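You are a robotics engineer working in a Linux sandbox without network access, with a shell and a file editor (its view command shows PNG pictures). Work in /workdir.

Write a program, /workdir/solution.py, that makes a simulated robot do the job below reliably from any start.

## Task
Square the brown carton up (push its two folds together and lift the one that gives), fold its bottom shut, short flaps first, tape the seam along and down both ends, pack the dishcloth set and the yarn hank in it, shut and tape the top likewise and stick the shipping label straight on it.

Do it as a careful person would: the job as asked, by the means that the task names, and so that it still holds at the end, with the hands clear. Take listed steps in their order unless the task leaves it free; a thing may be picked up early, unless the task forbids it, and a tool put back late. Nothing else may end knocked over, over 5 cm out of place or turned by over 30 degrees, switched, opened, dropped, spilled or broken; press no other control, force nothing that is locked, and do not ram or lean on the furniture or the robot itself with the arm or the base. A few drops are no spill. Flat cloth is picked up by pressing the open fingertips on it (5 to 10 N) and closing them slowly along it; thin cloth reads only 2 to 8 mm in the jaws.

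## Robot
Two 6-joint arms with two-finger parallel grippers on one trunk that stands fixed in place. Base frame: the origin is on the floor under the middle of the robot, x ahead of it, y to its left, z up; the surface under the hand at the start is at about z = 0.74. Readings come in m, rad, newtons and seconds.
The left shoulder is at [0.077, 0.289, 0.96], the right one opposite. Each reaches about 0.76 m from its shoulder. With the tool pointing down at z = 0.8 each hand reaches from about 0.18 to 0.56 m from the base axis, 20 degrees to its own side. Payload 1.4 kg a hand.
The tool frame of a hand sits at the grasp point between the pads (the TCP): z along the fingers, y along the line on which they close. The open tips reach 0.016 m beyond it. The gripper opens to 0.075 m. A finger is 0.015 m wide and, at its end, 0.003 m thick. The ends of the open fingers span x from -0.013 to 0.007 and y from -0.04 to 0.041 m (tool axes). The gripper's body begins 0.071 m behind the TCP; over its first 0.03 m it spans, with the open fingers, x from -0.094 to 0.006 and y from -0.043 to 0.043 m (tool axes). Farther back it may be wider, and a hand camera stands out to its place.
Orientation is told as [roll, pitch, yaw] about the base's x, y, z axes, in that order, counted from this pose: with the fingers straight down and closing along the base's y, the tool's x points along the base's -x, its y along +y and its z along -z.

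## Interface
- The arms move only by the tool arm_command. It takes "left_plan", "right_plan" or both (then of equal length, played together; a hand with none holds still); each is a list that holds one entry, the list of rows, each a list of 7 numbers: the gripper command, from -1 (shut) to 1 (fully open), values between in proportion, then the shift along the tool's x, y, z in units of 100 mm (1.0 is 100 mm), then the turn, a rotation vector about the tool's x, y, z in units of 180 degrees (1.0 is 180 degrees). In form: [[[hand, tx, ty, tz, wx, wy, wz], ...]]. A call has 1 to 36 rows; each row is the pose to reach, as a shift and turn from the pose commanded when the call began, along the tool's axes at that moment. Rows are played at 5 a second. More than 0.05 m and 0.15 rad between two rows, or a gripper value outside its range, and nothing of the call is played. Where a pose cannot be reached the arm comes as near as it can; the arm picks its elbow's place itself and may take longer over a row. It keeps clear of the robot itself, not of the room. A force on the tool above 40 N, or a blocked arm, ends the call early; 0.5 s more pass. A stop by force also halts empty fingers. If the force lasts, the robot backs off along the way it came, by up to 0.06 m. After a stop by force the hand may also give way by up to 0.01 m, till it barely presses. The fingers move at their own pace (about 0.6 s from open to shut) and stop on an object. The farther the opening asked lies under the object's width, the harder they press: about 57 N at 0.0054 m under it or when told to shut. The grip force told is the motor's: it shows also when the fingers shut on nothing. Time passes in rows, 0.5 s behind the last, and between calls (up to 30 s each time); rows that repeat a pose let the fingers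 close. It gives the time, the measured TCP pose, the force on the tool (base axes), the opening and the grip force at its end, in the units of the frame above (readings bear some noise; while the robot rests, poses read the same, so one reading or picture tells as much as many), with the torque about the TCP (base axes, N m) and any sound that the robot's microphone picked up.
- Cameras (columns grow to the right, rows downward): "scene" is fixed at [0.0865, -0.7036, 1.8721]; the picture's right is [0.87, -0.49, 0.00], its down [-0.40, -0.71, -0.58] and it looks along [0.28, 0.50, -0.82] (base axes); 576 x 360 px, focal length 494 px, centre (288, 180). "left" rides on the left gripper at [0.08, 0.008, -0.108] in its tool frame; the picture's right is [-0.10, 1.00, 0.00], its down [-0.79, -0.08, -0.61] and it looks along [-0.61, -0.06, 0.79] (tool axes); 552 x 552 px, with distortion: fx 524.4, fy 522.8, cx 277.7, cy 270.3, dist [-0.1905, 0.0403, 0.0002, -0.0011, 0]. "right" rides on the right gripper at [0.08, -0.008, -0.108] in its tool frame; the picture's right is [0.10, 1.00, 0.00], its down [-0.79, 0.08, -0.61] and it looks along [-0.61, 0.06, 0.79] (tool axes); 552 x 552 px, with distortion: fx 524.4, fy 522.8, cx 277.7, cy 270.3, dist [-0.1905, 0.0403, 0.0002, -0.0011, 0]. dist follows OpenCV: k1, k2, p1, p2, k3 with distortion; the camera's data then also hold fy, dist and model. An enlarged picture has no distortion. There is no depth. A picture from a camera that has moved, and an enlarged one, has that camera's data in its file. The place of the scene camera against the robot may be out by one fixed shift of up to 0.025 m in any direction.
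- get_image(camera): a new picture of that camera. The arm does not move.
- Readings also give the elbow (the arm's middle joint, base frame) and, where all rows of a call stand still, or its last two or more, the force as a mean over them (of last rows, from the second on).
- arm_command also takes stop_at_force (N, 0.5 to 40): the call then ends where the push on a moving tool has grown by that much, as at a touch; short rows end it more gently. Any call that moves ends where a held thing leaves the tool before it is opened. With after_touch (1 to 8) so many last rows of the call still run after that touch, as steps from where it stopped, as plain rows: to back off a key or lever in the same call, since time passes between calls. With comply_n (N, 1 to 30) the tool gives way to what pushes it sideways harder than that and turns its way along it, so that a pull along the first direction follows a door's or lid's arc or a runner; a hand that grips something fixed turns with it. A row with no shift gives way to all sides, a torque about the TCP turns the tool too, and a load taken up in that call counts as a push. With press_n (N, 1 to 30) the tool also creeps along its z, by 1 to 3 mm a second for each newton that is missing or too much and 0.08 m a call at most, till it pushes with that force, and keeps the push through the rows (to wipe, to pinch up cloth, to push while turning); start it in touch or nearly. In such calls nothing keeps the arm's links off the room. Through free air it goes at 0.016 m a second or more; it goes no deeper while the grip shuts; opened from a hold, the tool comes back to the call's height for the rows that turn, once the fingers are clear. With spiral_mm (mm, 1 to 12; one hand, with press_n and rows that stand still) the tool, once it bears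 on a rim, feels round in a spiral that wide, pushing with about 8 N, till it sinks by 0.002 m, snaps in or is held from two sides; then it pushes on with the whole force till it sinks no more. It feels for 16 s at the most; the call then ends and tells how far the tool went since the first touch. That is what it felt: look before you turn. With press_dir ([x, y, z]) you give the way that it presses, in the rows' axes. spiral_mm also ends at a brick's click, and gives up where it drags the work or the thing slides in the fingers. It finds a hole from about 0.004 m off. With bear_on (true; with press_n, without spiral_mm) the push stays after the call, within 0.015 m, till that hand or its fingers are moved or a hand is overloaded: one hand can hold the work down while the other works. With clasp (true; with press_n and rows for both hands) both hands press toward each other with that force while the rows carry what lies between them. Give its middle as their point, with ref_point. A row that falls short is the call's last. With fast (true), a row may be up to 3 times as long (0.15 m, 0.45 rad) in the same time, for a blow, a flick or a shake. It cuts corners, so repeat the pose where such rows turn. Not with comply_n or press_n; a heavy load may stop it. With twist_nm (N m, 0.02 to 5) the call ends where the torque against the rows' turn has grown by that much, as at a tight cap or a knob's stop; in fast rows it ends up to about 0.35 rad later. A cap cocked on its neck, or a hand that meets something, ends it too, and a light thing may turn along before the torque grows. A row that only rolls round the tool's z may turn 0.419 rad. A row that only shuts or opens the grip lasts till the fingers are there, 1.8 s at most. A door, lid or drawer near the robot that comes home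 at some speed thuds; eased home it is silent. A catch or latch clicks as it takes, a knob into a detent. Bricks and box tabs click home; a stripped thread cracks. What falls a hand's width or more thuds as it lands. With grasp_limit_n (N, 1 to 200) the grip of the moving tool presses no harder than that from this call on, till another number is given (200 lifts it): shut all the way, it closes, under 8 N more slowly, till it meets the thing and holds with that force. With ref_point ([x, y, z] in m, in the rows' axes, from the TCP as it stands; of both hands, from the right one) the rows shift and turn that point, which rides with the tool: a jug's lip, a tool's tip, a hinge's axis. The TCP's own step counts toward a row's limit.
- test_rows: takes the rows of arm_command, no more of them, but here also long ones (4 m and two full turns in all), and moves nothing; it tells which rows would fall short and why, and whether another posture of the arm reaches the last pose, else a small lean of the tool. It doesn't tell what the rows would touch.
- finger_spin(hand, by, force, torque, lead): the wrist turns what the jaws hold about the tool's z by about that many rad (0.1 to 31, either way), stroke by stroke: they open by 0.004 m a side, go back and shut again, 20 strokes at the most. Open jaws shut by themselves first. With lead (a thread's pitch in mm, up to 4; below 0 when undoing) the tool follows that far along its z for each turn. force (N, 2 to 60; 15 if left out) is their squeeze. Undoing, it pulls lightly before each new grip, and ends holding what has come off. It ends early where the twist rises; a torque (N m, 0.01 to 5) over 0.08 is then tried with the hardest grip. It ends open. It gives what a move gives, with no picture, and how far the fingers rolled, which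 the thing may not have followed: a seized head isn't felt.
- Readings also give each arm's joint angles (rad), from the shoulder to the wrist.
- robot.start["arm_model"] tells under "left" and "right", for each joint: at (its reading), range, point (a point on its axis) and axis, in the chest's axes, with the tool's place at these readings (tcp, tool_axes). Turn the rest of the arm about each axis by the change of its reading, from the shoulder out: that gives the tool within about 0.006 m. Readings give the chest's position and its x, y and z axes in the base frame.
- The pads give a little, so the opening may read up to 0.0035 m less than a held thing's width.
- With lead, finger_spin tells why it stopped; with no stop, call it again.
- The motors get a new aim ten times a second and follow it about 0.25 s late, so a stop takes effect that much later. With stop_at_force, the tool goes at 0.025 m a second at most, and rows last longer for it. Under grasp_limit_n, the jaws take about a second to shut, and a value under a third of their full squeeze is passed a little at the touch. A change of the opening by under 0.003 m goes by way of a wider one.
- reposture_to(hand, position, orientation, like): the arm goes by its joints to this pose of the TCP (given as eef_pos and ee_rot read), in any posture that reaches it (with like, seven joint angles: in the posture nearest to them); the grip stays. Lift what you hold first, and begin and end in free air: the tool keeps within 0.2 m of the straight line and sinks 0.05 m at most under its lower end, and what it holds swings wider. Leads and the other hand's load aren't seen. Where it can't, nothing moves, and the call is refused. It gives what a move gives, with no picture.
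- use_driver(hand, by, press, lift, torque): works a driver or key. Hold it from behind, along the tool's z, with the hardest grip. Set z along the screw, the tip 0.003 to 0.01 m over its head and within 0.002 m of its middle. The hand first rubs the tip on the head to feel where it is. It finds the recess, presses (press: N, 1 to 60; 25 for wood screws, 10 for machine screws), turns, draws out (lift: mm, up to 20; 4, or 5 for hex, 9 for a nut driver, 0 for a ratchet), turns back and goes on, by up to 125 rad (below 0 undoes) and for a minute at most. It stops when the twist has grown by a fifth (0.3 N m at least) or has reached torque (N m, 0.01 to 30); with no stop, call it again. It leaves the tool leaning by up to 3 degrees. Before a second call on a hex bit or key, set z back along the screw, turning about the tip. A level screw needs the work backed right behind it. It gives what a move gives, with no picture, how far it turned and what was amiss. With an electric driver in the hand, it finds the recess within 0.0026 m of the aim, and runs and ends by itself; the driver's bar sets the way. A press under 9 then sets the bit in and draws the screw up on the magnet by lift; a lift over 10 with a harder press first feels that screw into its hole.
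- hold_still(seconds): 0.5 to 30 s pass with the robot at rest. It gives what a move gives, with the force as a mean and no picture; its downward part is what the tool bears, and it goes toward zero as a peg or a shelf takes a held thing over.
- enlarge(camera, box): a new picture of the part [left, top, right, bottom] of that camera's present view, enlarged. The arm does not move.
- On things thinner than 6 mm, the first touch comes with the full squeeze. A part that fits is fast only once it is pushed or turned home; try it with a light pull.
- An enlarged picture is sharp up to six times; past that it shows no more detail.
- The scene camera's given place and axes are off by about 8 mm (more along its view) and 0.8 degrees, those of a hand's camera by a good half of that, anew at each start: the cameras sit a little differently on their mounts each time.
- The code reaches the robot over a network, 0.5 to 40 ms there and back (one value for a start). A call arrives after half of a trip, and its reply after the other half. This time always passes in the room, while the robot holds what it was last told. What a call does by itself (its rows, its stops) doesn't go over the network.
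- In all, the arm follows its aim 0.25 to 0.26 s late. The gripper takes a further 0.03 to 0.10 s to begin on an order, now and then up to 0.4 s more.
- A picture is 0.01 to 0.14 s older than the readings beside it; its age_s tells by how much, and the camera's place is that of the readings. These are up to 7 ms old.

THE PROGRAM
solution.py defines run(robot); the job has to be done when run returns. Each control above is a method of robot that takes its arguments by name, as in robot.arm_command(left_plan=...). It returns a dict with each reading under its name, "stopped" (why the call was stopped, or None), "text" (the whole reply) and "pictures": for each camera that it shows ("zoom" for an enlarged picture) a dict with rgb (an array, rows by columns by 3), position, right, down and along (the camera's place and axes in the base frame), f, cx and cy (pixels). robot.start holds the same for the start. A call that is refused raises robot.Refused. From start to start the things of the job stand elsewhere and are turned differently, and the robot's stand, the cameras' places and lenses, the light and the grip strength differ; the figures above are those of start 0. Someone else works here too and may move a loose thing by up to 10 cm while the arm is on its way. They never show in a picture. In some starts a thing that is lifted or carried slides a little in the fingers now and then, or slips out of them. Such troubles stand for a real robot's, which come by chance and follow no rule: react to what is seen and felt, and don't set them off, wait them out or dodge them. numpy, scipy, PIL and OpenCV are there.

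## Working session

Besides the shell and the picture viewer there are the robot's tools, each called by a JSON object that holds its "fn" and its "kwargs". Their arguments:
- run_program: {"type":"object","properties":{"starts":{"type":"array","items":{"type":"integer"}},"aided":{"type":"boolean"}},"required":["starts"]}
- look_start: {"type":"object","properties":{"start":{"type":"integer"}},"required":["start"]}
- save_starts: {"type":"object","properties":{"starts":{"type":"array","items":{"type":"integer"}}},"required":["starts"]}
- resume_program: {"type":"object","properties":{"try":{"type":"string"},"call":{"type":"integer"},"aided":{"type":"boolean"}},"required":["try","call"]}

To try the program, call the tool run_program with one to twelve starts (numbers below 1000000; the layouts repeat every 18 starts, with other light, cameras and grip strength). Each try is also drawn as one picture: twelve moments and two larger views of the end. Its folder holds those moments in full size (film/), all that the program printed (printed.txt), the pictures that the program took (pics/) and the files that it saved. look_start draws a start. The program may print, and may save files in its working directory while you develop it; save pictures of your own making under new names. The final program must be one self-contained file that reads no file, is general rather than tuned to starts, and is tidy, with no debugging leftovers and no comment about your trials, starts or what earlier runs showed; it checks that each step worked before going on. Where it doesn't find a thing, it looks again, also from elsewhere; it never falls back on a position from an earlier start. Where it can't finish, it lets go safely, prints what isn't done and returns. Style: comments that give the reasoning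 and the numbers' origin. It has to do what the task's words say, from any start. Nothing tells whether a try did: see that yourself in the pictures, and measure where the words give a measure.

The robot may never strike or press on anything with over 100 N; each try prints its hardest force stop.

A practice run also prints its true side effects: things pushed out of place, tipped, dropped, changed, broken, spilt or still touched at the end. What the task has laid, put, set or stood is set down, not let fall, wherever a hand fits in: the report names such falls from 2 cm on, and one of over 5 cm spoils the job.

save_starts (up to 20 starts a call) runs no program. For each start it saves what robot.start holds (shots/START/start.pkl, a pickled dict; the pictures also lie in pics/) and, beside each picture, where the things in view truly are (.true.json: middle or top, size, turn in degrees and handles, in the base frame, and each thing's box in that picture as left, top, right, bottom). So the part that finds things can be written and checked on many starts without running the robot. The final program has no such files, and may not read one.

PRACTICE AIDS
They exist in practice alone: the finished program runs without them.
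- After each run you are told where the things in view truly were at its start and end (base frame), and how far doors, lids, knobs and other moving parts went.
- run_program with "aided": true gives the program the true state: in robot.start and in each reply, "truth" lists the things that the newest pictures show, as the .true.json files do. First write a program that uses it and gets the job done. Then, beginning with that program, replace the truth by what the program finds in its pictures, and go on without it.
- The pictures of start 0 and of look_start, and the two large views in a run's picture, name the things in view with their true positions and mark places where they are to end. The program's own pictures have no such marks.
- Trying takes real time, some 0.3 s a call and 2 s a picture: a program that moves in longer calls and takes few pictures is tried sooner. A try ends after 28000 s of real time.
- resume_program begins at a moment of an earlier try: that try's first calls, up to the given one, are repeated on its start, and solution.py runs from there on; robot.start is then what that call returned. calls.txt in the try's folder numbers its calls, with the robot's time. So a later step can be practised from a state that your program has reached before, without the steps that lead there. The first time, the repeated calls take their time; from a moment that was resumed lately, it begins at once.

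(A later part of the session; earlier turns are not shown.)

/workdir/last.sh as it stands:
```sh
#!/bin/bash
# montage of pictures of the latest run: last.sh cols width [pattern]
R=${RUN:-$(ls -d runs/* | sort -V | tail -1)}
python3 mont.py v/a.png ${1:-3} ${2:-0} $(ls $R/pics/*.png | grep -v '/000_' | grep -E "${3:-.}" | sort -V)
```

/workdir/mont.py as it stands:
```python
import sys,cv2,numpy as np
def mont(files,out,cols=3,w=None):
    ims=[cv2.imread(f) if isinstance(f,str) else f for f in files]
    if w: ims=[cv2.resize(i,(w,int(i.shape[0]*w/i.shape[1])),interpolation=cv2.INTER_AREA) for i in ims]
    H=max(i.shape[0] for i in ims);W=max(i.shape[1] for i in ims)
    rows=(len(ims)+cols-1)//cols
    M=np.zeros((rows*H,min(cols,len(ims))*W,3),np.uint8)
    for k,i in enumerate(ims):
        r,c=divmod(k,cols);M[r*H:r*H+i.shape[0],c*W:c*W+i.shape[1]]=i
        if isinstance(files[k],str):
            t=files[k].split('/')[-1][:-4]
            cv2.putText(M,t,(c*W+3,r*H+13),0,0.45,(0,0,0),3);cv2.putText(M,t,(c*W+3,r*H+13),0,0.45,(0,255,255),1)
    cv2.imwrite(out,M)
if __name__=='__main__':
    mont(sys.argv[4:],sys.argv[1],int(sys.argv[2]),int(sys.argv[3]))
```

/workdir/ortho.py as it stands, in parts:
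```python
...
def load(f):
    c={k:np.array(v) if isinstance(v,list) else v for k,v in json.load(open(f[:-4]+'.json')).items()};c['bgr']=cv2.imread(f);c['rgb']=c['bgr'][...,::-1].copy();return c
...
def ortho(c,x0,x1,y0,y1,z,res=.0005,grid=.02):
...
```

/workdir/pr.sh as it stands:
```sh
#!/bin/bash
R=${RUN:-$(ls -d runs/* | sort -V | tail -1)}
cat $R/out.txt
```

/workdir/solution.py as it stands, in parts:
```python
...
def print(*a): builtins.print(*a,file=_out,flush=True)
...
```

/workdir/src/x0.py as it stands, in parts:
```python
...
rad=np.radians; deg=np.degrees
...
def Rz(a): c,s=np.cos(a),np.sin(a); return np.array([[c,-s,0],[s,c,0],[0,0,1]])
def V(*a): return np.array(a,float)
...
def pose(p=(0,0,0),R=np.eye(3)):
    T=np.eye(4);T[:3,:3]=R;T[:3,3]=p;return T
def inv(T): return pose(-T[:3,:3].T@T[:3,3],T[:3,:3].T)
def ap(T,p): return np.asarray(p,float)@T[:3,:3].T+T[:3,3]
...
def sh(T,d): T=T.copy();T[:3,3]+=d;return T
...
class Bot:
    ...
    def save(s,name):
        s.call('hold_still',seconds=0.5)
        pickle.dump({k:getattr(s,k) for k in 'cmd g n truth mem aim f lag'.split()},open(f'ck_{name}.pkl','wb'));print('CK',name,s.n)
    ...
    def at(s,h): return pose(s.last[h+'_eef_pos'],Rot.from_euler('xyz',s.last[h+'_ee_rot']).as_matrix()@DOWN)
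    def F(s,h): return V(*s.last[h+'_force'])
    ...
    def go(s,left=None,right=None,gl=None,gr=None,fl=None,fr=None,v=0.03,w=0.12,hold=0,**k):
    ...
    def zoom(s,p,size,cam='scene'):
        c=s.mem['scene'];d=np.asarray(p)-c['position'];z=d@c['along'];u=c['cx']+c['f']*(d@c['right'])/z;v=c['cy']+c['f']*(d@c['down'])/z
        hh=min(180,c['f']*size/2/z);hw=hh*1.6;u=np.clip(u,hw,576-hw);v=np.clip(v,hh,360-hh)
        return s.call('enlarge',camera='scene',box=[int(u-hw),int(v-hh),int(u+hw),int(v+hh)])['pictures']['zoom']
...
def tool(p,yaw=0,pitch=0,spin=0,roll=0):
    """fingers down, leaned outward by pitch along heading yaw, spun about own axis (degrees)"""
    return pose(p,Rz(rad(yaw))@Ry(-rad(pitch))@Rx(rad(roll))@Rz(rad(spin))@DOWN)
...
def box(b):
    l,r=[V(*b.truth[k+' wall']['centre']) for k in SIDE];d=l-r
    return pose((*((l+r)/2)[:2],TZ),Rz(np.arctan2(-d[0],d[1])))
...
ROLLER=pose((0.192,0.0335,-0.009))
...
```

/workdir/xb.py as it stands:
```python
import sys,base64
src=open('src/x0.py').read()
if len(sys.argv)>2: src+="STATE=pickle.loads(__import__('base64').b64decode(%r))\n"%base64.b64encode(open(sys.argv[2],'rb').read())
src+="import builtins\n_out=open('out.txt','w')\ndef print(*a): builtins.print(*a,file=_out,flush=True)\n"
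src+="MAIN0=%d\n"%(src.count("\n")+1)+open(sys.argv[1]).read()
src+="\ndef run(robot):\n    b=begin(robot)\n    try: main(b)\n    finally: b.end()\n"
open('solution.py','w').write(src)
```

View /workdir/v/a.png

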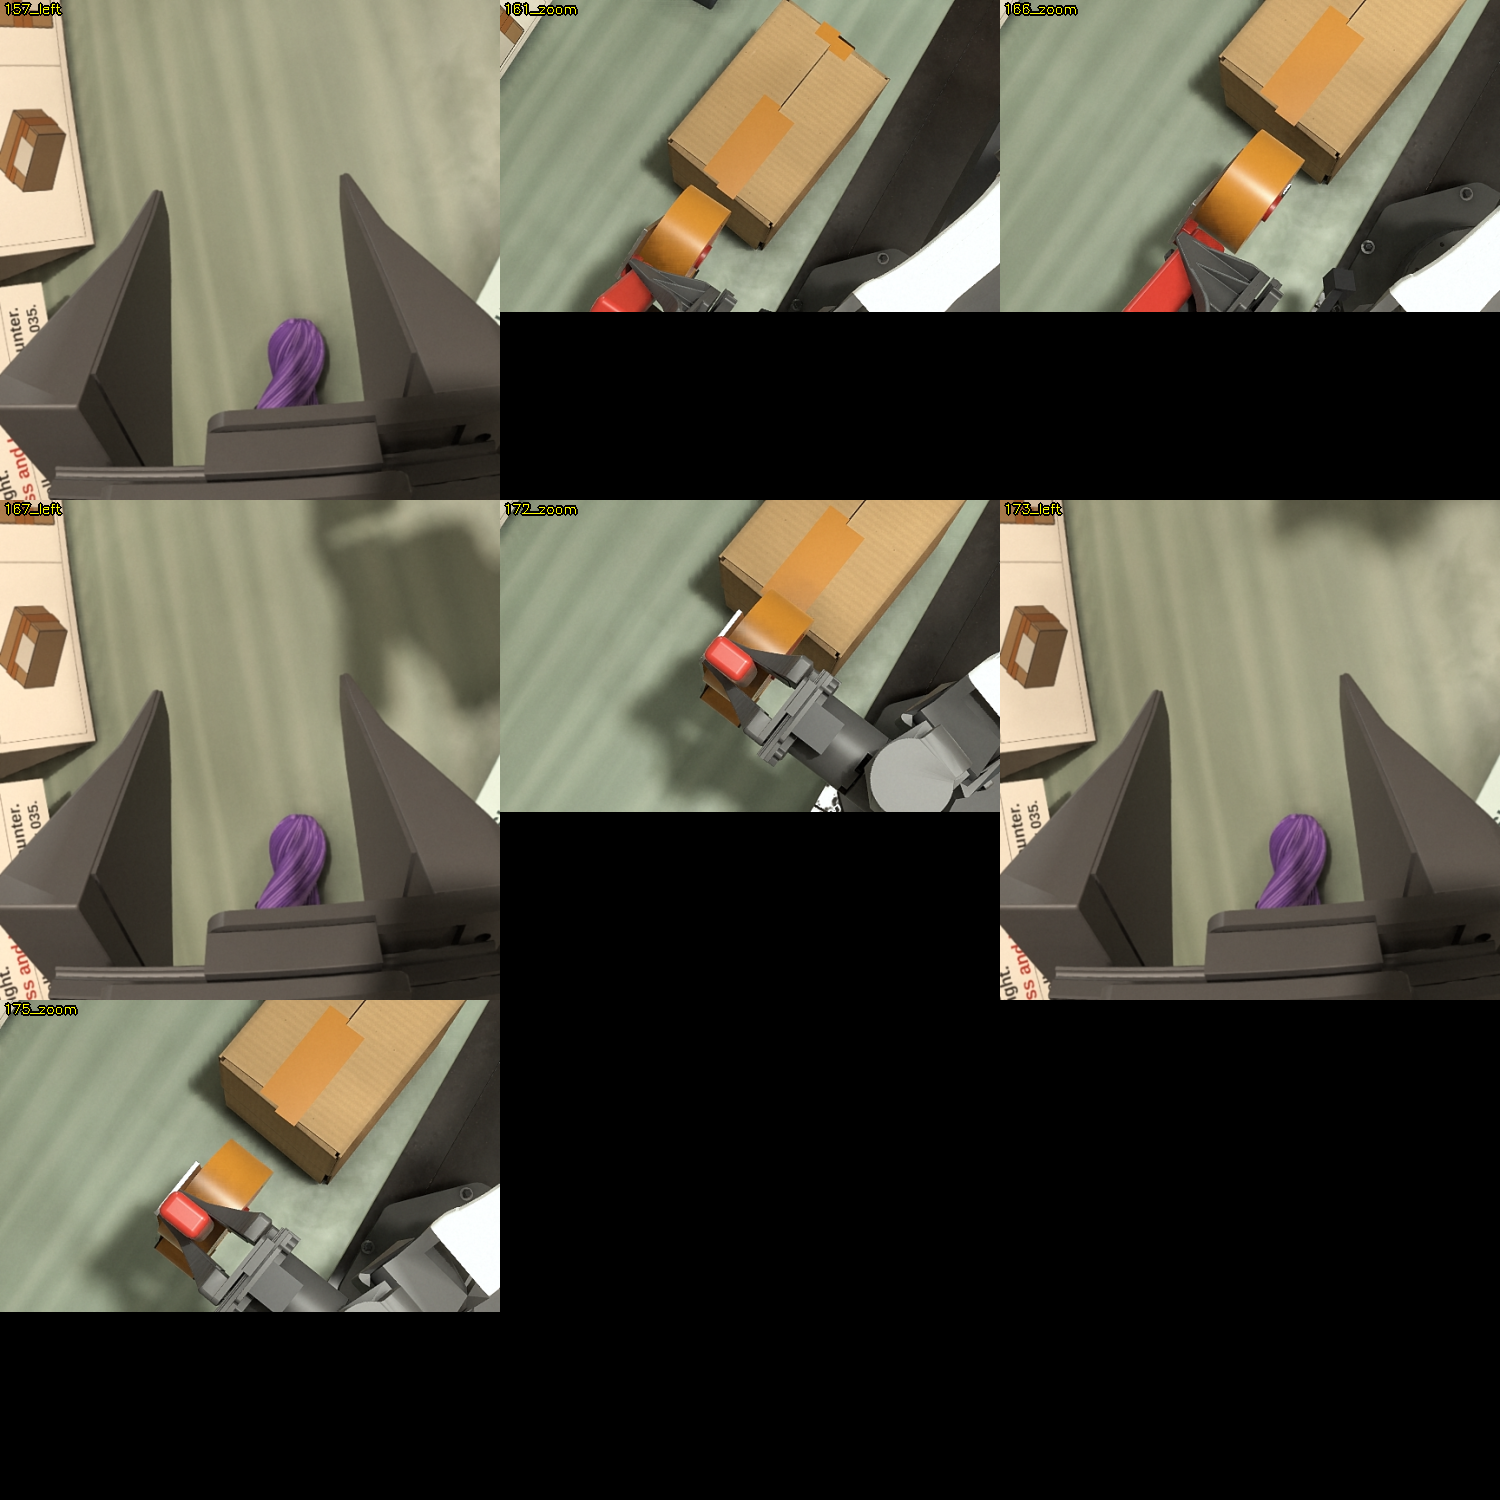

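```bash
cd /workdir && cat >> src/x0.py <<'EOF'
def box2(b,s=1):
    t=b.truth['brown carton'];return pose((*t['centre'][:2],TZ),Rz(rad((t['yaw']+180)%180-90)))@pose((.0765*s,-.003,0))
EOF
cat > exp/e12.py <<'EOF'
def main(b):
    H=.178
    b.go(right=sh(b.aim['right'],V(0,-.14,.03)))
    b.go(sh(b.aim['left'],V(-.02,-.17,0)),fl=(0,-3,-9),v=.012);b.go(fl=(0,0,-15))
    b.zoom((.4,-.04,.85),0.5)
    C=box2(b);Rc=C[:3,:3]
    G=lambda y,z,a:C@tool((0,y,H+z),pitch=90,spin=a)@inv(ROLLER)
    def st(tag):
        print(b.n,tag,'roller',ap(inv(box2(b))@b.at('right'),ROLLER[:3,3])-V(0,0,H),b.F('right'),b.last['right_moment'],[l for l in b.last['text'].split('\n') if 'heard' in l],*[b.truth['brown carton'][k] for k in('centre','yaw','tilt')])
    b.go(right=[G(-.145,-.052,0)],v=.015);st('near')
    b.go(right=G(-.124,-.052,0),fr=Rc@(0,5,0),v=.006,hold=5);st('wall')
    b.go(right=[G(-.124,-.012,0),G(-.124,.0,0),G(-.124,.022,0)],fr=[Rc@f for f in((0,4,2),(0,0,2),(0,0,2))],v=.006);st('up')
    b.go(right=G(-.095,.022,0),fr=(0,2,0),v=.006);st('over')
    b.go(right=G(-.095,.013,0),fr=(0,2,-8),v=.006);st('top')
    b.go(right=G(-.07,.013,0),fr=(0,2,-8),v=.006);st('top')
    b.go(fr=(0,0,-8))
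    b.save('t1')
    b.go(fl=(0,0,0));b.go(sh(b.aim['left'],V(0,.02,.06)),v=.012);b.go(tool((.4,.45,1.0),pitch=20));st('left away')
    b.go(right=G(.02,.013,20),fr=(0,2,-10),v=.006);st('top')
    b.go(right=G(.095,.013,50),fr=(0,2,-10),v=.006);st('top')
    b.zoom(ap(C,(0,0,H)),.35)
    b.save('t2')
    b.go(right=[G(.10,.013,50),G(.122,.013,52)],fr=[(0,2,-2),(0,1,0)],v=.006);st('over')
    b.go(right=G(.124,-.012,52),fr=(0,0,-2),v=.006);st('down')
    b.go(right=G(.118,-.06,52),fr=(0,-1.5,-2),v=.006);st('down')
    b.zoom(ap(C,(0,0.1,H)),.2)
    b.save('t3')
    for a in (44,36,28,20):
        b.go(right=G(.106+max(.012,.0286*np.cos(rad(26.4+a))),-.06,a),fr=(0,0,-2),v=.006);st(a)
    b.zoom(ap(C,(0,0.1,H)),.2)
    b.go(right=G(.16,-.06,25),v=.006);st('away')
    b.zoom(ap(C,(0,0.1,H)),.2)
EOF
python3 xb.py exp/e12.py runs/032_start4/ck_t0.pkl
```

```text
(no output)
```

{"fn": "resume_program", "kwargs": {"try": "032_start4", "call": 107, "aided": true}}

```text
start 4: the program ran to its end; ended at 229 s after 31 calls; force stops 0; side effects: tape gun is still touched; picture: runs/035_start4/film.png
truly, at the start (base frame, m): brown carton middle [0.463, 0.165, 0.742], turned -90.0 degrees; dishcloth set middle [0.412, 0.483, 0.765], turned -130.0 degrees; brown carton inside top [0.418, 0.165, 0.818], turned -90.0 degrees; yarn hank middle [0.565, 0.487, 0.766], turned -111.0 degrees; shipping label middle [0.588, -0.26, 0.815], turned -90.0 degrees; brown carton back bottom flap middle [0.374, 0.015, 0.751], turned to 0.0 degrees (shut 90.0, open 0.0); brown carton left bottom flap middle [0.378, 0.2, 0.748], turned to 0.0 degrees (shut 90.0, open 0.0); brown carton front bottom flap middle [0.374, 0.165, 0.742], turned to 0.0 degrees (shut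 90.0, open 0.0); brown carton left wall middle [0.463, 0.2, 0.748], turned to 2.0 degrees (shut 90.0, open 0.0); brown carton back wall middle [0.463, 0.015, 0.751], turned to 178.0 degrees (shut 90.0, open 0.0); brown carton left top flap middle [0.548, 0.2, 0.748], turned to 0.0 degrees (shut 90.0, open 0.0); brown carton front top flap middle [0.552, 0.165, 0.742], turned to 0.0 degrees (shut 90.0, open 0.0); brown carton back top flap middle [0.552, 0.015, 0.751], turned to 0.0 degrees (shut 90.0, open 0.0); red tape gun middle [0.397, -0.284, 0.769], turned -80.0 degrees
truly, at the end (base frame, m): brown carton middle [0.316, -0.073, 0.866], turned -95.0 degrees; dishcloth set middle [0.412, 0.483, 0.765], turned -130.0 degrees; brown carton inside top [0.392, -0.081, 0.911], turned -95.0 degrees; yarn hank middle [0.576, 0.522, 0.766], turned -112.0 degrees; shipping label middle [0.588, -0.26, 0.815], turned -90.0 degrees; red tape gun middle [0.414, 0.119, 1.009], turned -92.0 degrees; brown carton left bottom flap middle [0.398, -0.01, 0.913], turned to 90.0 degrees (shut 90.0, open 0.0); brown carton left wall middle [0.403, 0.028, 0.866], turned to 87.5 degrees (shut 90.0, open 0.0); brown carton front bottom flap middle [0.354, -0.077, 0.917], turned to 90.3 degrees (shut 90.0, open 0.0); brown carton back bottom flap middle [0.43, -0.091, 0.917], turned to 89.7 degrees (shut 90.0, open 0.0); brown carton left top flap middle [0.403, 0.027, 0.782], turned to 1.1 degrees (shut 90.0, open 0.0); brown carton back wall middle [0.468, -0.094, 0.866], turned to 92.5 degrees (shut 90.0, open 0.0); brown carton right bottom flap middle [0.387, -0.157, 0.913], turned to 90.0 degrees (shut 90.0, open 0.0); brown carton front top flap middle [0.316, -0.073, 0.778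], turned to 0.5 degrees (shut 90.0, open 0.0)
truly, parts that move: brown carton back bottom flap turns from 90 (shut) to 0 (open) degrees: 0 at the start, 0 to 90.3 on the way, 89.7 at the end; brown carton left bottom flap turns from 90 (shut) to 0 (open) degrees: 0 at the start, 0 to 90 on the way, 90 at the end; brown carton front bottom flap turns from 90 (shut) to 0 (open) degrees: 0 at the start, 0 to 90.3 on the way, 90.3 at the end; brown carton left wall turns from 90 (shut) to 0 (open) degrees: 2 at the start, 2 to 87.5 on the way, 87.5 at the end; brown carton back wall turns from 90 (shut) to 0 (open) degrees: 178 at the start, 92.5 to 178 on the way, 92.5 at the end; brown carton left top flap turns from 90 (shut) to 0 (open) degrees: 0 at the start, 0 to 1.1 on the way, 1.1 at the end; brown carton front top flap turns from 90 (shut) to 0 (open) degrees: 0 at the start, 0 to 0.5 on the way, 0.5 at the end; brown carton back top flap turns from 90 (shut) to 0 (open) degrees: 0 at the start, 0 to 0 on the way, 0 at the end
```

```bash
cd /workdir && ./pr.sh | cut -c1-170 && ./last.sh 2 576 '1[5-9][0-9]_'
```

```text
WARN unreachable call 109 line [4] left [0.52 0.5  1.65 0.69 0.97 2.07] -0.01
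WARN unreachable call 110 line [4] left [0.52 0.5  1.65 0.69 0.97 2.07] -0.01
112 near roller [-0.0037 -0.1428 -0.0556] [ 0.8 -1.2 -1.9] [0.05, 0.04, 0.03] [] [0.321, -0.038, 0.866] -98.0 90
113 wall roller [-0.0064 -0.1222 -0.0589] [-2.1 -5.8 -5. ] [-0.7, 0.16, -0.02] [] [0.321, -0.038, 0.866] -98.0 90
114 up roller [ 0.0044 -0.119   0.036 ] [-1.1 -0.6 -6. ] [0.1, -0.01, 0.03] ['heard: rip'] [0.321, -0.038, 0.866] -98.0 90
115 over roller [-0.0027 -0.0763  0.0257] [-0.9 -1.3 -5.1] [0.03, 0.02, 0.02] [] [0.321, -0.038, 0.866] -98.0 90
116 top roller [-0.006  -0.0806  0.0086] [ 0.1 -0.4  4. ] [0.19, 0.15, 0.08] ['heard: rip'] [0.321, -0.038, 0.866] -98.0 90
117 top roller [-0.0045 -0.0582  0.0092] [-0.2 -1.9  0.8] [0.16, 0.05, 0.03] ['heard: rip'] [0.321, -0.038, 0.866] -98.0 90
CK t1 119
WARN unreachable call 120 line [18] left [0.52 0.5  1.65 0.69 0.97 2.07] -0.01
WARN unreachable call 121 line [18] left [0.52 0.48 1.64 0.73 0.97 2.06] 0.0
122 left away roller [-0.0029 -0.0634  0.0086] [-0.9  0.1  1.6] [0.41, 0.0, 0.02] [] [0.321, -0.038, 0.866] -98.0 90
123 top roller [0.0006 0.039  0.0118] [ 0.3 -2.2  3.8] [-0.14, -0.08, -0.04] ['heard: rip, rip, rip'] [0.321, -0.038, 0.866] -98.0 90
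124 top roller [0.0002 0.1013 0.0134] [-3.  -5.4  4.4] [-1.04, 0.33, -0.03] ['heard: rip, rip, rip, rip'] [0.32, -0.038, 0.866] -98.0 90
CK t2 126
WARN unreachable call 127 line [23] right [ 1.19  1.29  0.24  0.04  2.9  -0.91] -0.07
127 over roller [-0.0008  0.1227  0.0132] [ 0.4 -2.4 -3.3] [0.3, -0.05, 0.01] [] [0.32, -0.038, 0.866] -98.0 90
WARN unreachable call 128 line [24] right [ 1.19  1.3   0.24  0.03  2.9  -0.91] -0.06
128 down roller [-0.0022  0.1286 -0.0206] [ 0.  -1.6 -3.5] [0.3, -0.07, -0.01] [] [0.32, -0.039, 0.866] -98.0 90
WARN unreachable call 129 line [25] right [ 1.19  1.35  0.24 -0.02  2.9  -0.91] -0.0
129 down roller [-0.001   0.1242 -0.0732] [ 0.7  1.5 -4. ] [0.31, -0.04, -0.04] [] [0.318, -0.05, 0.866] -97.0 90
CK t3 131
132 44 roller [ 0.0037  0.133  -0.0747] [ 2.2  5.9 -4.5] [0.21, -0.02, 0.02] [] [0.318, -0.051, 0.866] -97.0 90
133 36 roller [ 0.0044  0.1389 -0.0721] [ 2.7  7.3 -4.1] [0.22, -0.05, -0.03] [] [0.317, -0.054, 0.866] -97.0 90
134 28 roller [ 0.0048  0.1486 -0.0711] [ 1.   2.4 -4.2] [0.19, -0.1, 0.0] [] [0.317, -0.063, 0.866] -96.0 90
135 20 roller [ 0.0084  0.1587 -0.0686] [ 1.   4.4 -4.5] [0.19, -0.05, -0.07] [] [0.316, -0.073, 0.866] -95.0 90
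137 away roller [ 0.0083  0.1901 -0.056 ] [-2.3 -5.6 -5.7] [0.33, -0.05, -0.03] ['heard: snap'] [0.316, -0.073, 0.866] -95.0 90
```

View /workdir/v/a.png

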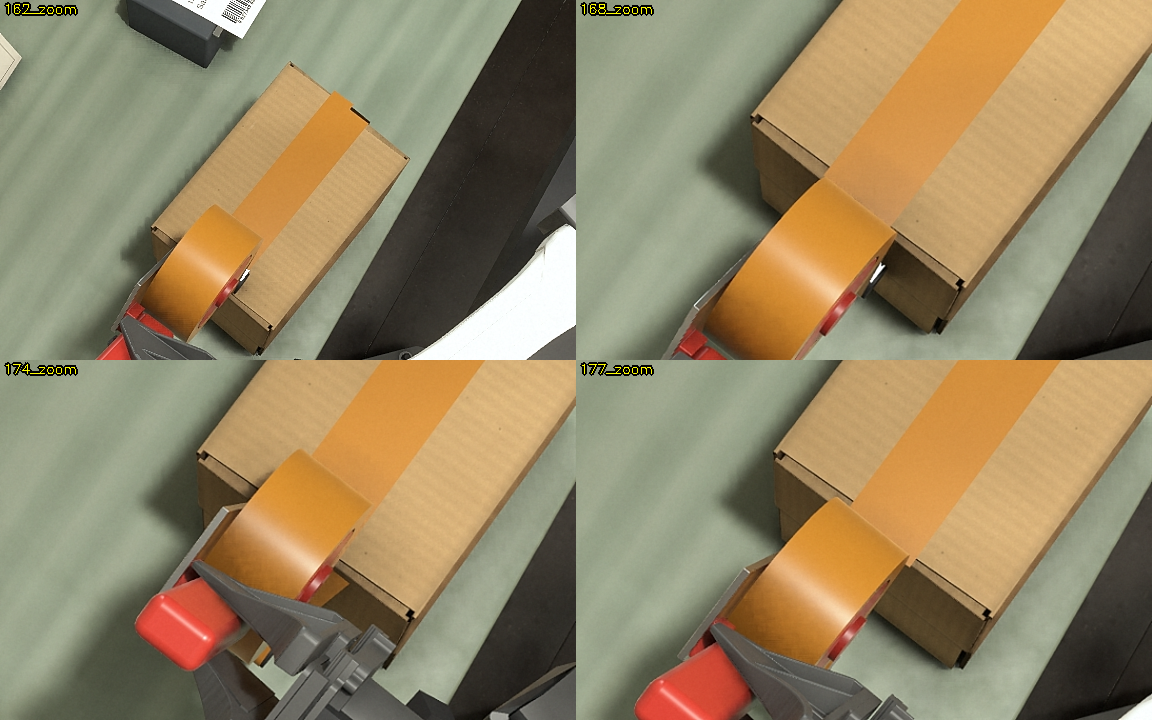

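```bash
cd /workdir && cat > exp/e13.py <<'EOF'
def main(b):
    H=.178
    b.zoom((.4,-.04,.85),0.5)
    C=box2(b);Rc=C[:3,:3]
    G=lambda y,z,a:C@tool((0,y,H+z),pitch=90,spin=a)@inv(ROLLER)
    def st(tag):
        print(b.n,tag,'roller',ap(inv(box2(b))@b.at('right'),ROLLER[:3,3])-V(0,0,H),b.F('right'),b.last['right_moment'],[l for l in b.last['text'].split('\n') if 'heard' in l],*[b.truth['brown carton'][k] for k in('centre','yaw','tilt')]);return 'snap' in b.last['text']
    b.go(right=[G(.108,.013,45),G(.109,.013,45),G(.122,.013,45)],fr=[(0,0,-8),(0,0,-1),(0,0,0)],v=.006);st('over')
    b.go(right=G(.127,-.012,45),v=.006);st('down')
    b.go(right=G(.127,-.05,45),v=.006);st('down')
    b.save('t3')
    for a in (36,28,20,12,4,-4):
        b.go(right=G(.113+max(.014,.0286*np.cos(rad(26.4+a))),-.05,a),v=.006)
        if st(a): break
    b.zoom(ap(C,(0,0.1,H)),.2)
    for y in (.15,.165,.18,.195,.21,.25):
        b.go(right=G(y,-.05,20),v=.006);st('away')
        if y in(.18,.25): b.zoom(ap(C,(0,0.1,H)),.2)
EOF
python3 xb.py exp/e13.py runs/035_start4/ck_t2.pkl
```

```text
(no output)
```

{"fn": "resume_program", "kwargs": {"try": "035_start4", "call": 126, "aided": true}}

```text
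start 4: the program ran to its end; ended at 239 s after 20 calls; force stops 0; side effects: tape gun is still touched; picture: runs/036_start4/film.png
truly, at the start (base frame, m): brown carton middle [0.463, 0.165, 0.742], turned -90.0 degrees; dishcloth set middle [0.412, 0.483, 0.765], turned -130.0 degrees; brown carton inside top [0.418, 0.165, 0.818], turned -90.0 degrees; yarn hank middle [0.565, 0.487, 0.766], turned -111.0 degrees; shipping label middle [0.588, -0.26, 0.815], turned -90.0 degrees; brown carton back bottom flap middle [0.374, 0.015, 0.751], turned to 0.0 degrees (shut 90.0, open 0.0); brown carton left bottom flap middle [0.378, 0.2, 0.748], turned to 0.0 degrees (shut 90.0, open 0.0); brown carton front bottom flap middle [0.374, 0.165, 0.742], turned to 0.0 degrees (shut 90.0, open 0.0); brown carton left wall middle [0.463, 0.2, 0.748], turned to 2.0 degrees (shut 90.0, open 0.0); brown carton back wall middle [0.463, 0.015, 0.751], turned to 178.0 degrees (shut 90.0, open 0.0); brown carton left top flap middle [0.548, 0.2, 0.748], turned to 0.0 degrees (shut 90.0, open 0.0); brown carton front top flap middle [0.552, 0.165, 0.742], turned to 0.0 degrees (shut 90.0, open 0.0); brown carton back top flap middle [0.552, 0.015, 0.751], turned to 0.0 degrees (shut 90.0, open 0.0); red tape gun middle [0.397, -0.284, 0.769], turned -80.0 degrees
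truly, at the end (base frame, m): brown carton middle [0.319, -0.051, 0.866], turned -98.0 degrees; dishcloth set middle [0.412, 0.483, 0.765], turned -130.0 degrees; brown carton inside top [0.396, -0.061, 0.911], turned -98.0 degrees; yarn hank middle [0.576, 0.522, 0.766], turned -112.0 degrees; shipping label middle [0.588, -0.26, 0.815], turned -90.0 degrees; red tape gun middle [0.417, 0.18, 1.013], turned -91.0 degrees; brown carton left bottom flap middle [0.403, 0.009, 0.913], turned to 90.0 degrees (shut 90.0, open 0.0); brown carton left wall middle [0.41, 0.047, 0.866], turned to 87.5 degrees (shut 90.0, open 0.0); brown carton front bottom flap middle [0.357, -0.056, 0.917], turned to 90.3 degrees (shut 90.0, open 0.0); brown carton back bottom flap middle [0.433, -0.072, 0.917], turned to 89.7 degrees (shut 90.0, open 0.0); brown carton left top flap middle [0.41, 0.046, 0.782], turned to 1.1 degrees (shut 90.0, open 0.0); brown carton back wall middle [0.471, -0.077, 0.866], turned to 92.5 degrees (shut 90.0, open 0.0); brown carton right bottom flap middle [0.387, -0.137, 0.913], turned to 90.0 degrees (shut 90.0, open 0.0); brown carton front top flap middle [0.32, -0.051, 0.778], turned to 0.6 degrees (shut 90.0, open 0.0)
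truly, parts that move: brown carton back bottom flap turns from 90 (shut) to 0 (open) degrees: 0 at the start, 0 to 90.3 on the way, 89.7 at the end; brown carton left bottom flap turns from 90 (shut) to 0 (open) degrees: 0 at the start, 0 to 90 on the way, 90 at the end; brown carton front bottom flap turns from 90 (shut) to 0 (open) degrees: 0 at the start, 0 to 90.3 on the way, 90.3 at the end; brown carton left wall turns from 90 (shut) to 0 (open) degrees: 2 at the start, 2 to 87.5 on the way, 87.5 at the end; brown carton back wall turns from 90 (shut) to 0 (open) degrees: 178 at the start, 92.5 to 178 on the way, 92.5 at the end; brown carton left top flap turns from 90 (shut) to 0 (open) degrees: 0 at the start, 0 to 1.1 on the way, 1.1 at the end; brown carton front top flap turns from 90 (shut) to 0 (open) degrees: 0 at the start, 0 to 0.6 on the way, 0.6 at the end; brown carton back top flap turns from 90 (shut) to 0 (open) degrees: 0 at the start, 0 to 0 on the way, 0 at the end
```

```bash
cd /workdir && ./pr.sh | cut -c1-170 && ./last.sh 2 576 '1[5-9][0-9]_'
```

```text
128 over roller [-0.0017  0.1216  0.017 ] [-2.9 -6.8 -5.4] [0.31, -0.1, 0.0] [] [0.32, -0.038, 0.866] -98.0 90
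129 down roller [-0.0032  0.1268 -0.0061] [ 1.4  2.3 -2.8] [0.22, -0.01, 0.0] [] [0.32, -0.038, 0.866] -98.0 90
130 down roller [-0.0018  0.1305 -0.0473] [ 0.2 -0.5 -3.7] [0.28, -0.06, -0.02] [] [0.32, -0.038, 0.866] -98.0 90
CK t3 131
132 36 roller [ 0.0021  0.1291 -0.0537] [ 1.3  6.6 -4.1] [0.22, -0.04, -0.04] [] [0.32, -0.039, 0.866] -98.0 90
133 28 roller [ 0.0014  0.1356 -0.0514] [ 2.   6.4 -3.9] [0.2, 0.0, -0.05] [] [0.32, -0.041, 0.866] -98.0 90
134 20 roller [-0.0008  0.1451 -0.0499] [ 0.2  0.1 -3.4] [0.17, -0.06, 0.0] [] [0.32, -0.046, 0.866] -98.0 90
135 12 roller [ 0.001   0.1553 -0.0458] [ 1.5  4.4 -3.4] [0.12, 0.02, -0.07] [] [0.319, -0.049, 0.866] -98.0 90
136 4 roller [ 0.0008  0.1637 -0.0396] [ 1.4  4.2 -2. ] [0.11, 0.07, -0.06] [] [0.319, -0.05, 0.866] -98.0 90
137 -4 roller [ 0.0014  0.1705 -0.031 ] [ 1.2  3.9 -1.3] [0.23, 0.08, -0.04] [] [0.319, -0.05, 0.866] -98.0 90
139 away roller [-0.0019  0.1607 -0.0472] [-0.4 -3.5 -4.5] [0.18, -0.04, 0.01] [] [0.319, -0.051, 0.866] -98.0 90
140 away roller [-0.0025  0.1757 -0.0464] [-1.4 -3.8 -4.3] [0.19, -0.03, -0.01] [] [0.319, -0.051, 0.866] -98.0 90
141 away roller [-0.0023  0.1914 -0.0457] [-2.5 -6.1 -4.7] [0.21, -0.04, 0.01] ['heard: snap'] [0.319, -0.051, 0.866] -98.0 90
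143 away roller [-0.0026  0.2059 -0.0452] [-2.  -4.8 -4.2] [0.2, -0.03, 0.03] [] [0.319, -0.051, 0.866] -98.0 90
144 away roller [-0.0031  0.2218 -0.0445] [-2.2 -5.7 -4.6] [0.24, -0.05, -0.01] [] [0.319, -0.051, 0.866] -98.0 90
WARN unreachable call 145 line [17] right [ 1.2   1.3   0.24  0.03  2.91 -0.35] -0.17
145 away roller [-0.0059  0.244  -0.051 ] [-1.  -2.4 -4.3] [0.15, 0.0, 0.01] [] [0.319, -0.051, 0.866] -98.0 90
```

View /workdir/v/a.png

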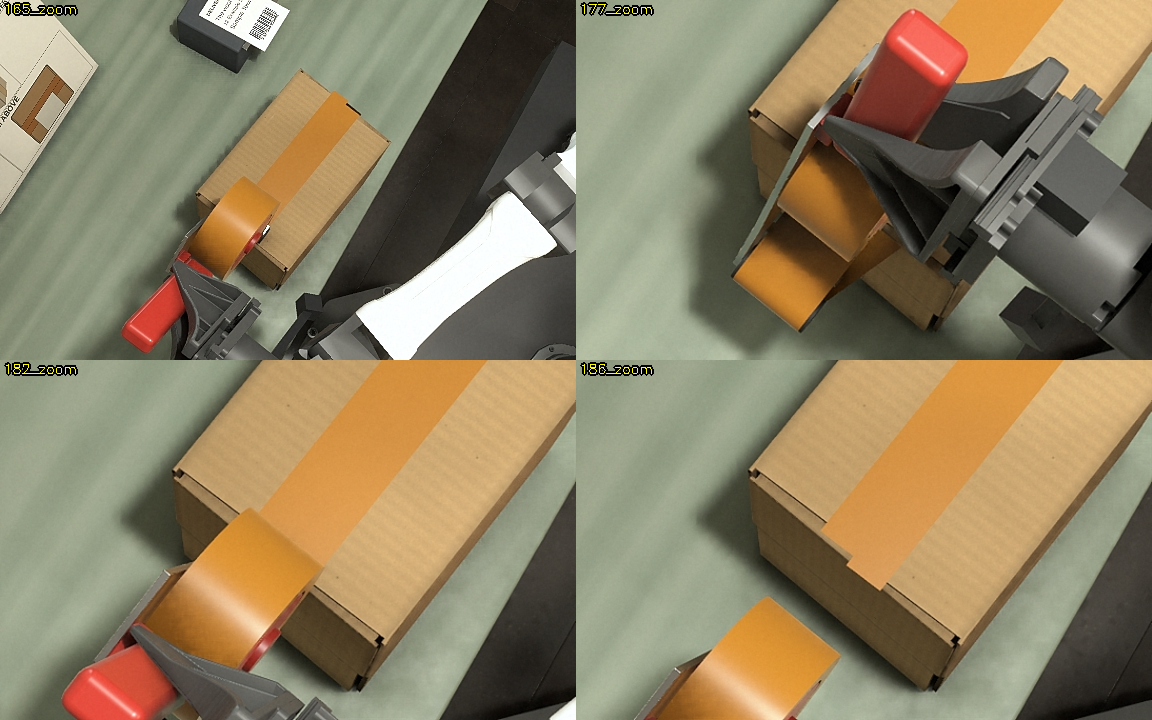

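```bash
cd /workdir
cat ortho.py; ls shots/0/pics; python3 - <<'EOF'
import json,glob
for n in range(18):
    D={}
    for f in glob.glob(f'shots/{n}/pics/*.true.json'):
        d=json.load(open(f))
        for t in (d if isinstance(d,list) else d.get('things',d)): D[t['name']]=t
    print(n,*[f"{k.split()[-1][:4]}({D[k]['centre'][0]:.2f},{D[k]['centre'][1]:.2f},{D[k].get('yaw',0):.0f})" for k in sorted(D) if 'centre' in D[k] and 'moves' not in D[k]])
EOF
```

```text
import json,cv2,numpy as np
def load(f):
    c={k:np.array(v) if isinstance(v,list) else v for k,v in json.load(open(f[:-4]+'.json')).items()};c['bgr']=cv2.imread(f);c['rgb']=c['bgr'][...,::-1].copy();return c
def proj(c,P):
    d=np.asarray(P)-c['position'];z=d@c['along'];x=d@c['right']/z;y=d@c['down']/z
    if c.get('dist') is not None:
        k1,k2,p1,p2,k3=c['dist'];r=x*x+y*y;s=1+k1*r+k2*r*r;x,y=x*s+2*p1*x*y+p2*(r+2*x*x),y*s+p1*(r+2*y*y)+2*p2*x*y
    return np.stack([c['cx']+c['f']*x,c['cy']+c.get('fy',c['f'])*y],-1)
def ortho(c,x0,x1,y0,y1,z,res=.0005,grid=.02):
    X,Y=np.meshgrid(np.arange(x1,x0,-res),np.arange(y1,y0,-res),indexing='ij')
    uv=proj(c,np.stack([X,Y,X*0+z],-1)).astype(np.float32);o=cv2.remap(c['bgr'],uv[...,0],uv[...,1],1)
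    if grid:
      g=o.copy()
      for x in np.arange(x1,x0,-grid): r=int(round((x1-x)/res));cv2.line(g,(0,r),(9999,r),(255,255,0));cv2.putText(g,'%d'%round(x*1e3),(0,r+10),0,.35,(0,0,0))
      for y in np.arange(y1,y0,-grid): r=int(round((y1-y)/res));cv2.line(g,(r,0),(r,9999),(255,255,0));cv2.putText(g,'%d'%round(y*1e3),(r,o.shape[0]-4),0,.35,(0,0,0))
      o=cv2.addWeighted(o,.4,g,.6,0)
    return o
000_left.json
000_left.png
000_left.true.json
000_right.json
000_right.png
000_right.true.json
000_scene.json
000_scene.png
000_scene.true.json
0 cart(0.49,-0.07,-70) set(0.40,0.17,-100) feed(0.63,-0.38,-78) gun(0.42,-0.51,-74) labe(0.60,-0.39,-78) hank(0.60,0.20,-78)
1 cart(0.45,-0.06,-63) set(0.44,0.22,95) feed(0.59,-0.46,-57) gun(0.39,-0.50,-82) labe(0.57,-0.48,-57) hank(0.66,0.21,168)
2 cart(0.29,0.14,-72) set(0.30,0.36,-144) labe(0.47,-0.37,-78) hank(0.49,0.28,-100)
3 cart(0.24,-0.02,-86) leaf(0.70,-0.09,-89) set(0.23,0.25,-49) feed(0.46,-0.45,-80) gun(0.28,-0.45,-79) labe(0.43,-0.45,-80) hank(0.46,0.22,-104)
4 cart(0.46,0.17,-90) set(0.41,0.48,-130) gun(0.40,-0.28,-80) labe(0.59,-0.26,-90) hank(0.56,0.49,-111)
5 cart(0.41,0.17,-90) set(0.33,0.51,-108) labe(0.54,-0.26,-90) hank(0.62,0.21,124)
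6 cart(0.41,0.02,-84) leaf(0.76,0.00,-94) set(0.34,0.26,-115) feed(0.47,-0.37,-82) gun(0.29,-0.41,-79) labe(0.44,-0.37,-82) hank(0.47,0.36,-97)
7 cart(0.45,0.05,-98) set(0.34,0.31,99) labe(0.55,-0.34,-73) hank(0.55,0.30,-123)
8 cart(0.40,0.01,-95) set(0.37,0.30,106) labe(0.52,-0.42,-108) hank(0.55,0.32,142)
9 cart(0.40,0.10,17) set(0.37,0.48,158) gun(0.43,-0.32,-90) labe(0.60,-0.26,-115) hank(0.60,0.47,-172)
10 cart(0.41,-0.04,-90) set(0.35,0.23,-68) gun(0.35,-0.48,-80) labe(0.54,-0.46,-90) hank(0.51,0.33,-78)
11 cart(0.39,0.11,-83) set(0.47,0.36,38) feed(0.58,-0.26,-98) gun(0.40,-0.38,-101) labe(0.56,-0.26,-98) hank(0.62,0.16,-98)
12 cart(0.49,0.10,-81) set(0.36,0.40,120) feed(0.57,-0.30,-71) gun(0.37,-0.31,-87) labe(0.54,-0.31,-71) hank(0.56,0.36,33)
13 cart(0.51,0.14,-80) set(0.47,0.45,-109) labe(0.70,-0.28,-94) hank(0.69,0.37,-112)
14 cart(0.31,0.04,-66) set(0.26,0.36,-56) feed(0.47,-0.32,-110) labe(0.45,-0.32,-110) hank(0.50,0.26,77)
15 cart(0.45,0.13,-72) set(0.47,0.40,110) labe(0.71,-0.26,-108) hank(0.63,0.41,-98)
16 cart(0.32,0.07,-84) set(0.28,0.30,119) labe(0.52,-0.32,-94) hank(0.51,0.19,114)
17 cart(0.48,0.12,-83) set(0.35,0.44,96) feed(0.55,-0.22,-121) gun(0.35,-0.33,-77) labe(0.53,-0.21,-121) hank(0.54,0.36,-34)
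```

```bash
cd /workdir && python3 - <<'EOF'
from ortho import *
from mont import mont
ims=[]
for n in range(18):
    c=load(f'shots/{n}/pics/000_scene.png');o=ortho(c,0,.95,-.7,.7,.74,.004,0)
    for x in (.2,.4,.6,.8): cv2.line(o,(0,int((.95-x)/.004)),(999,int((.95-x)/.004)),(255,255,0))
    for y in (-.2,0,.2): cv2.line(o,(int((.7-y)/.004),0),(int((.7-y)/.004),999),(255,255,0))
    cv2.putText(o,str(n),(3,16),0,.6,(0,0,255),2);ims.append(o)
mont(ims,'v/a.png',5)
EOF
```

```text
(no output)
```

View /workdir/v/a.png

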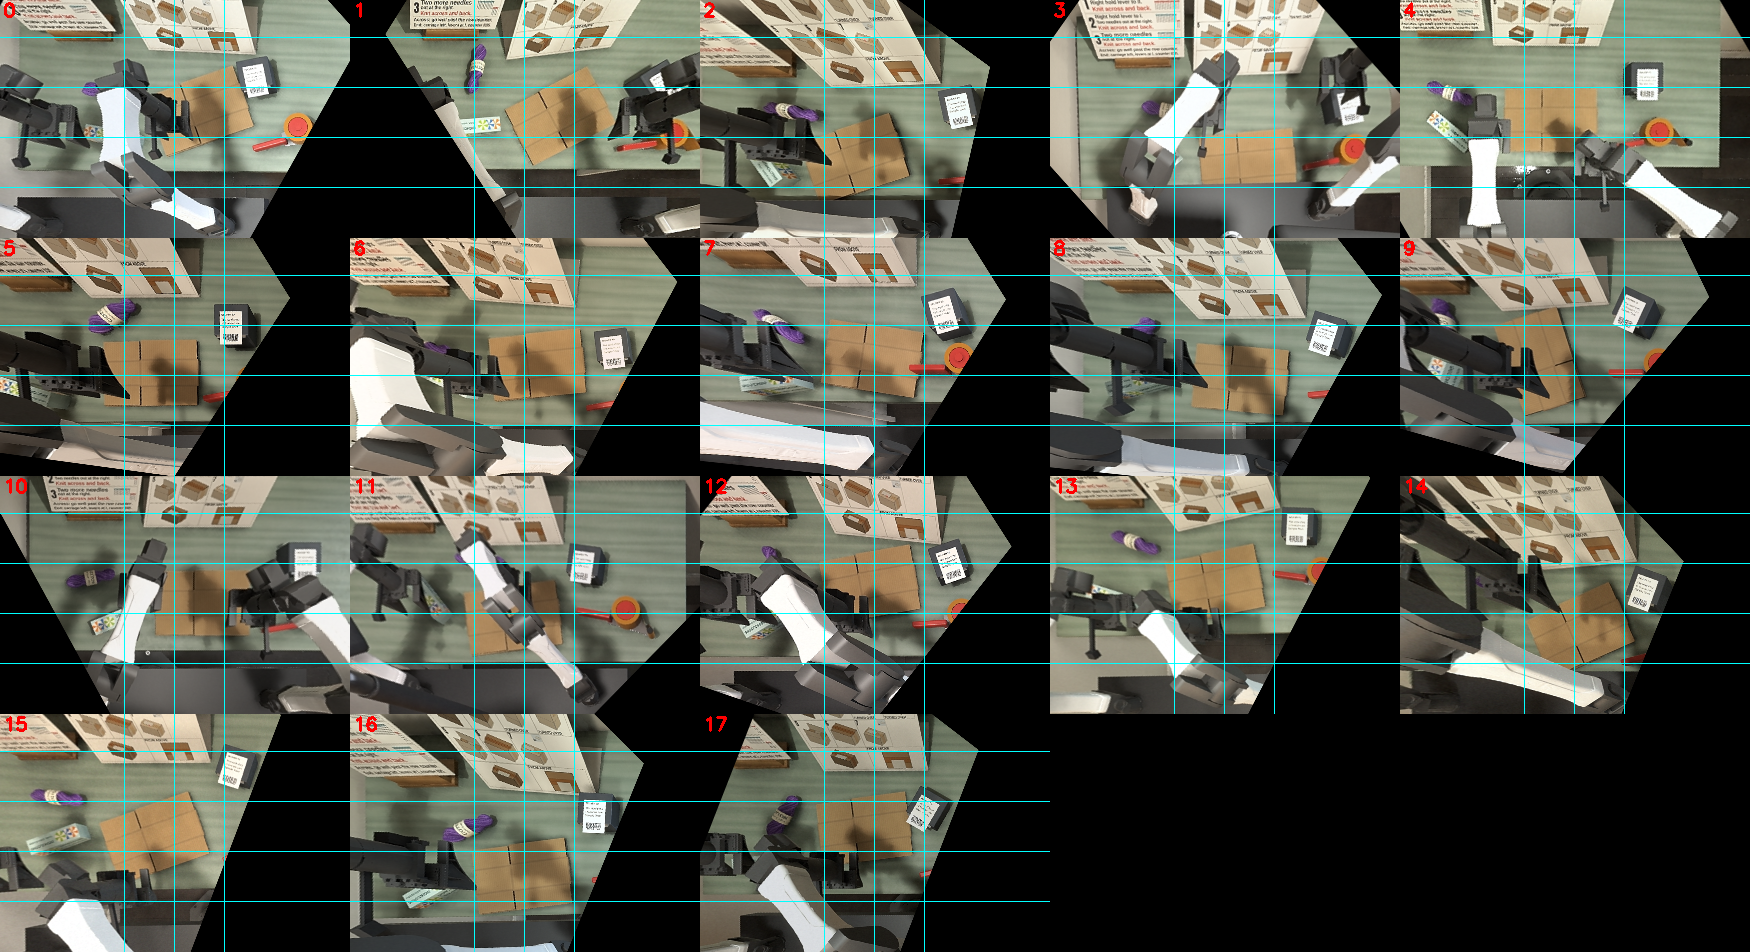

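```bash
cd /workdir && python3 mont.py v/a.png 3 500 runs/003_start4/pics/0{04,07,10}_right.png runs/004_start4/pics/00{3,6}_right.png runs/016_start4/pics/*_zoom.png; ls runs/016_start4/pics runs/017_start4/pics | grep png
```

```text
000_left.png
000_right.png
000_scene.png
004_right.png
007_zoom.png
011_zoom.png
024_zoom.png
025_right.png
026_left.png
029_zoom.png
017_zoom.png
023_zoom.png
031_zoom.png
039_zoom.png
041_zoom.png
```

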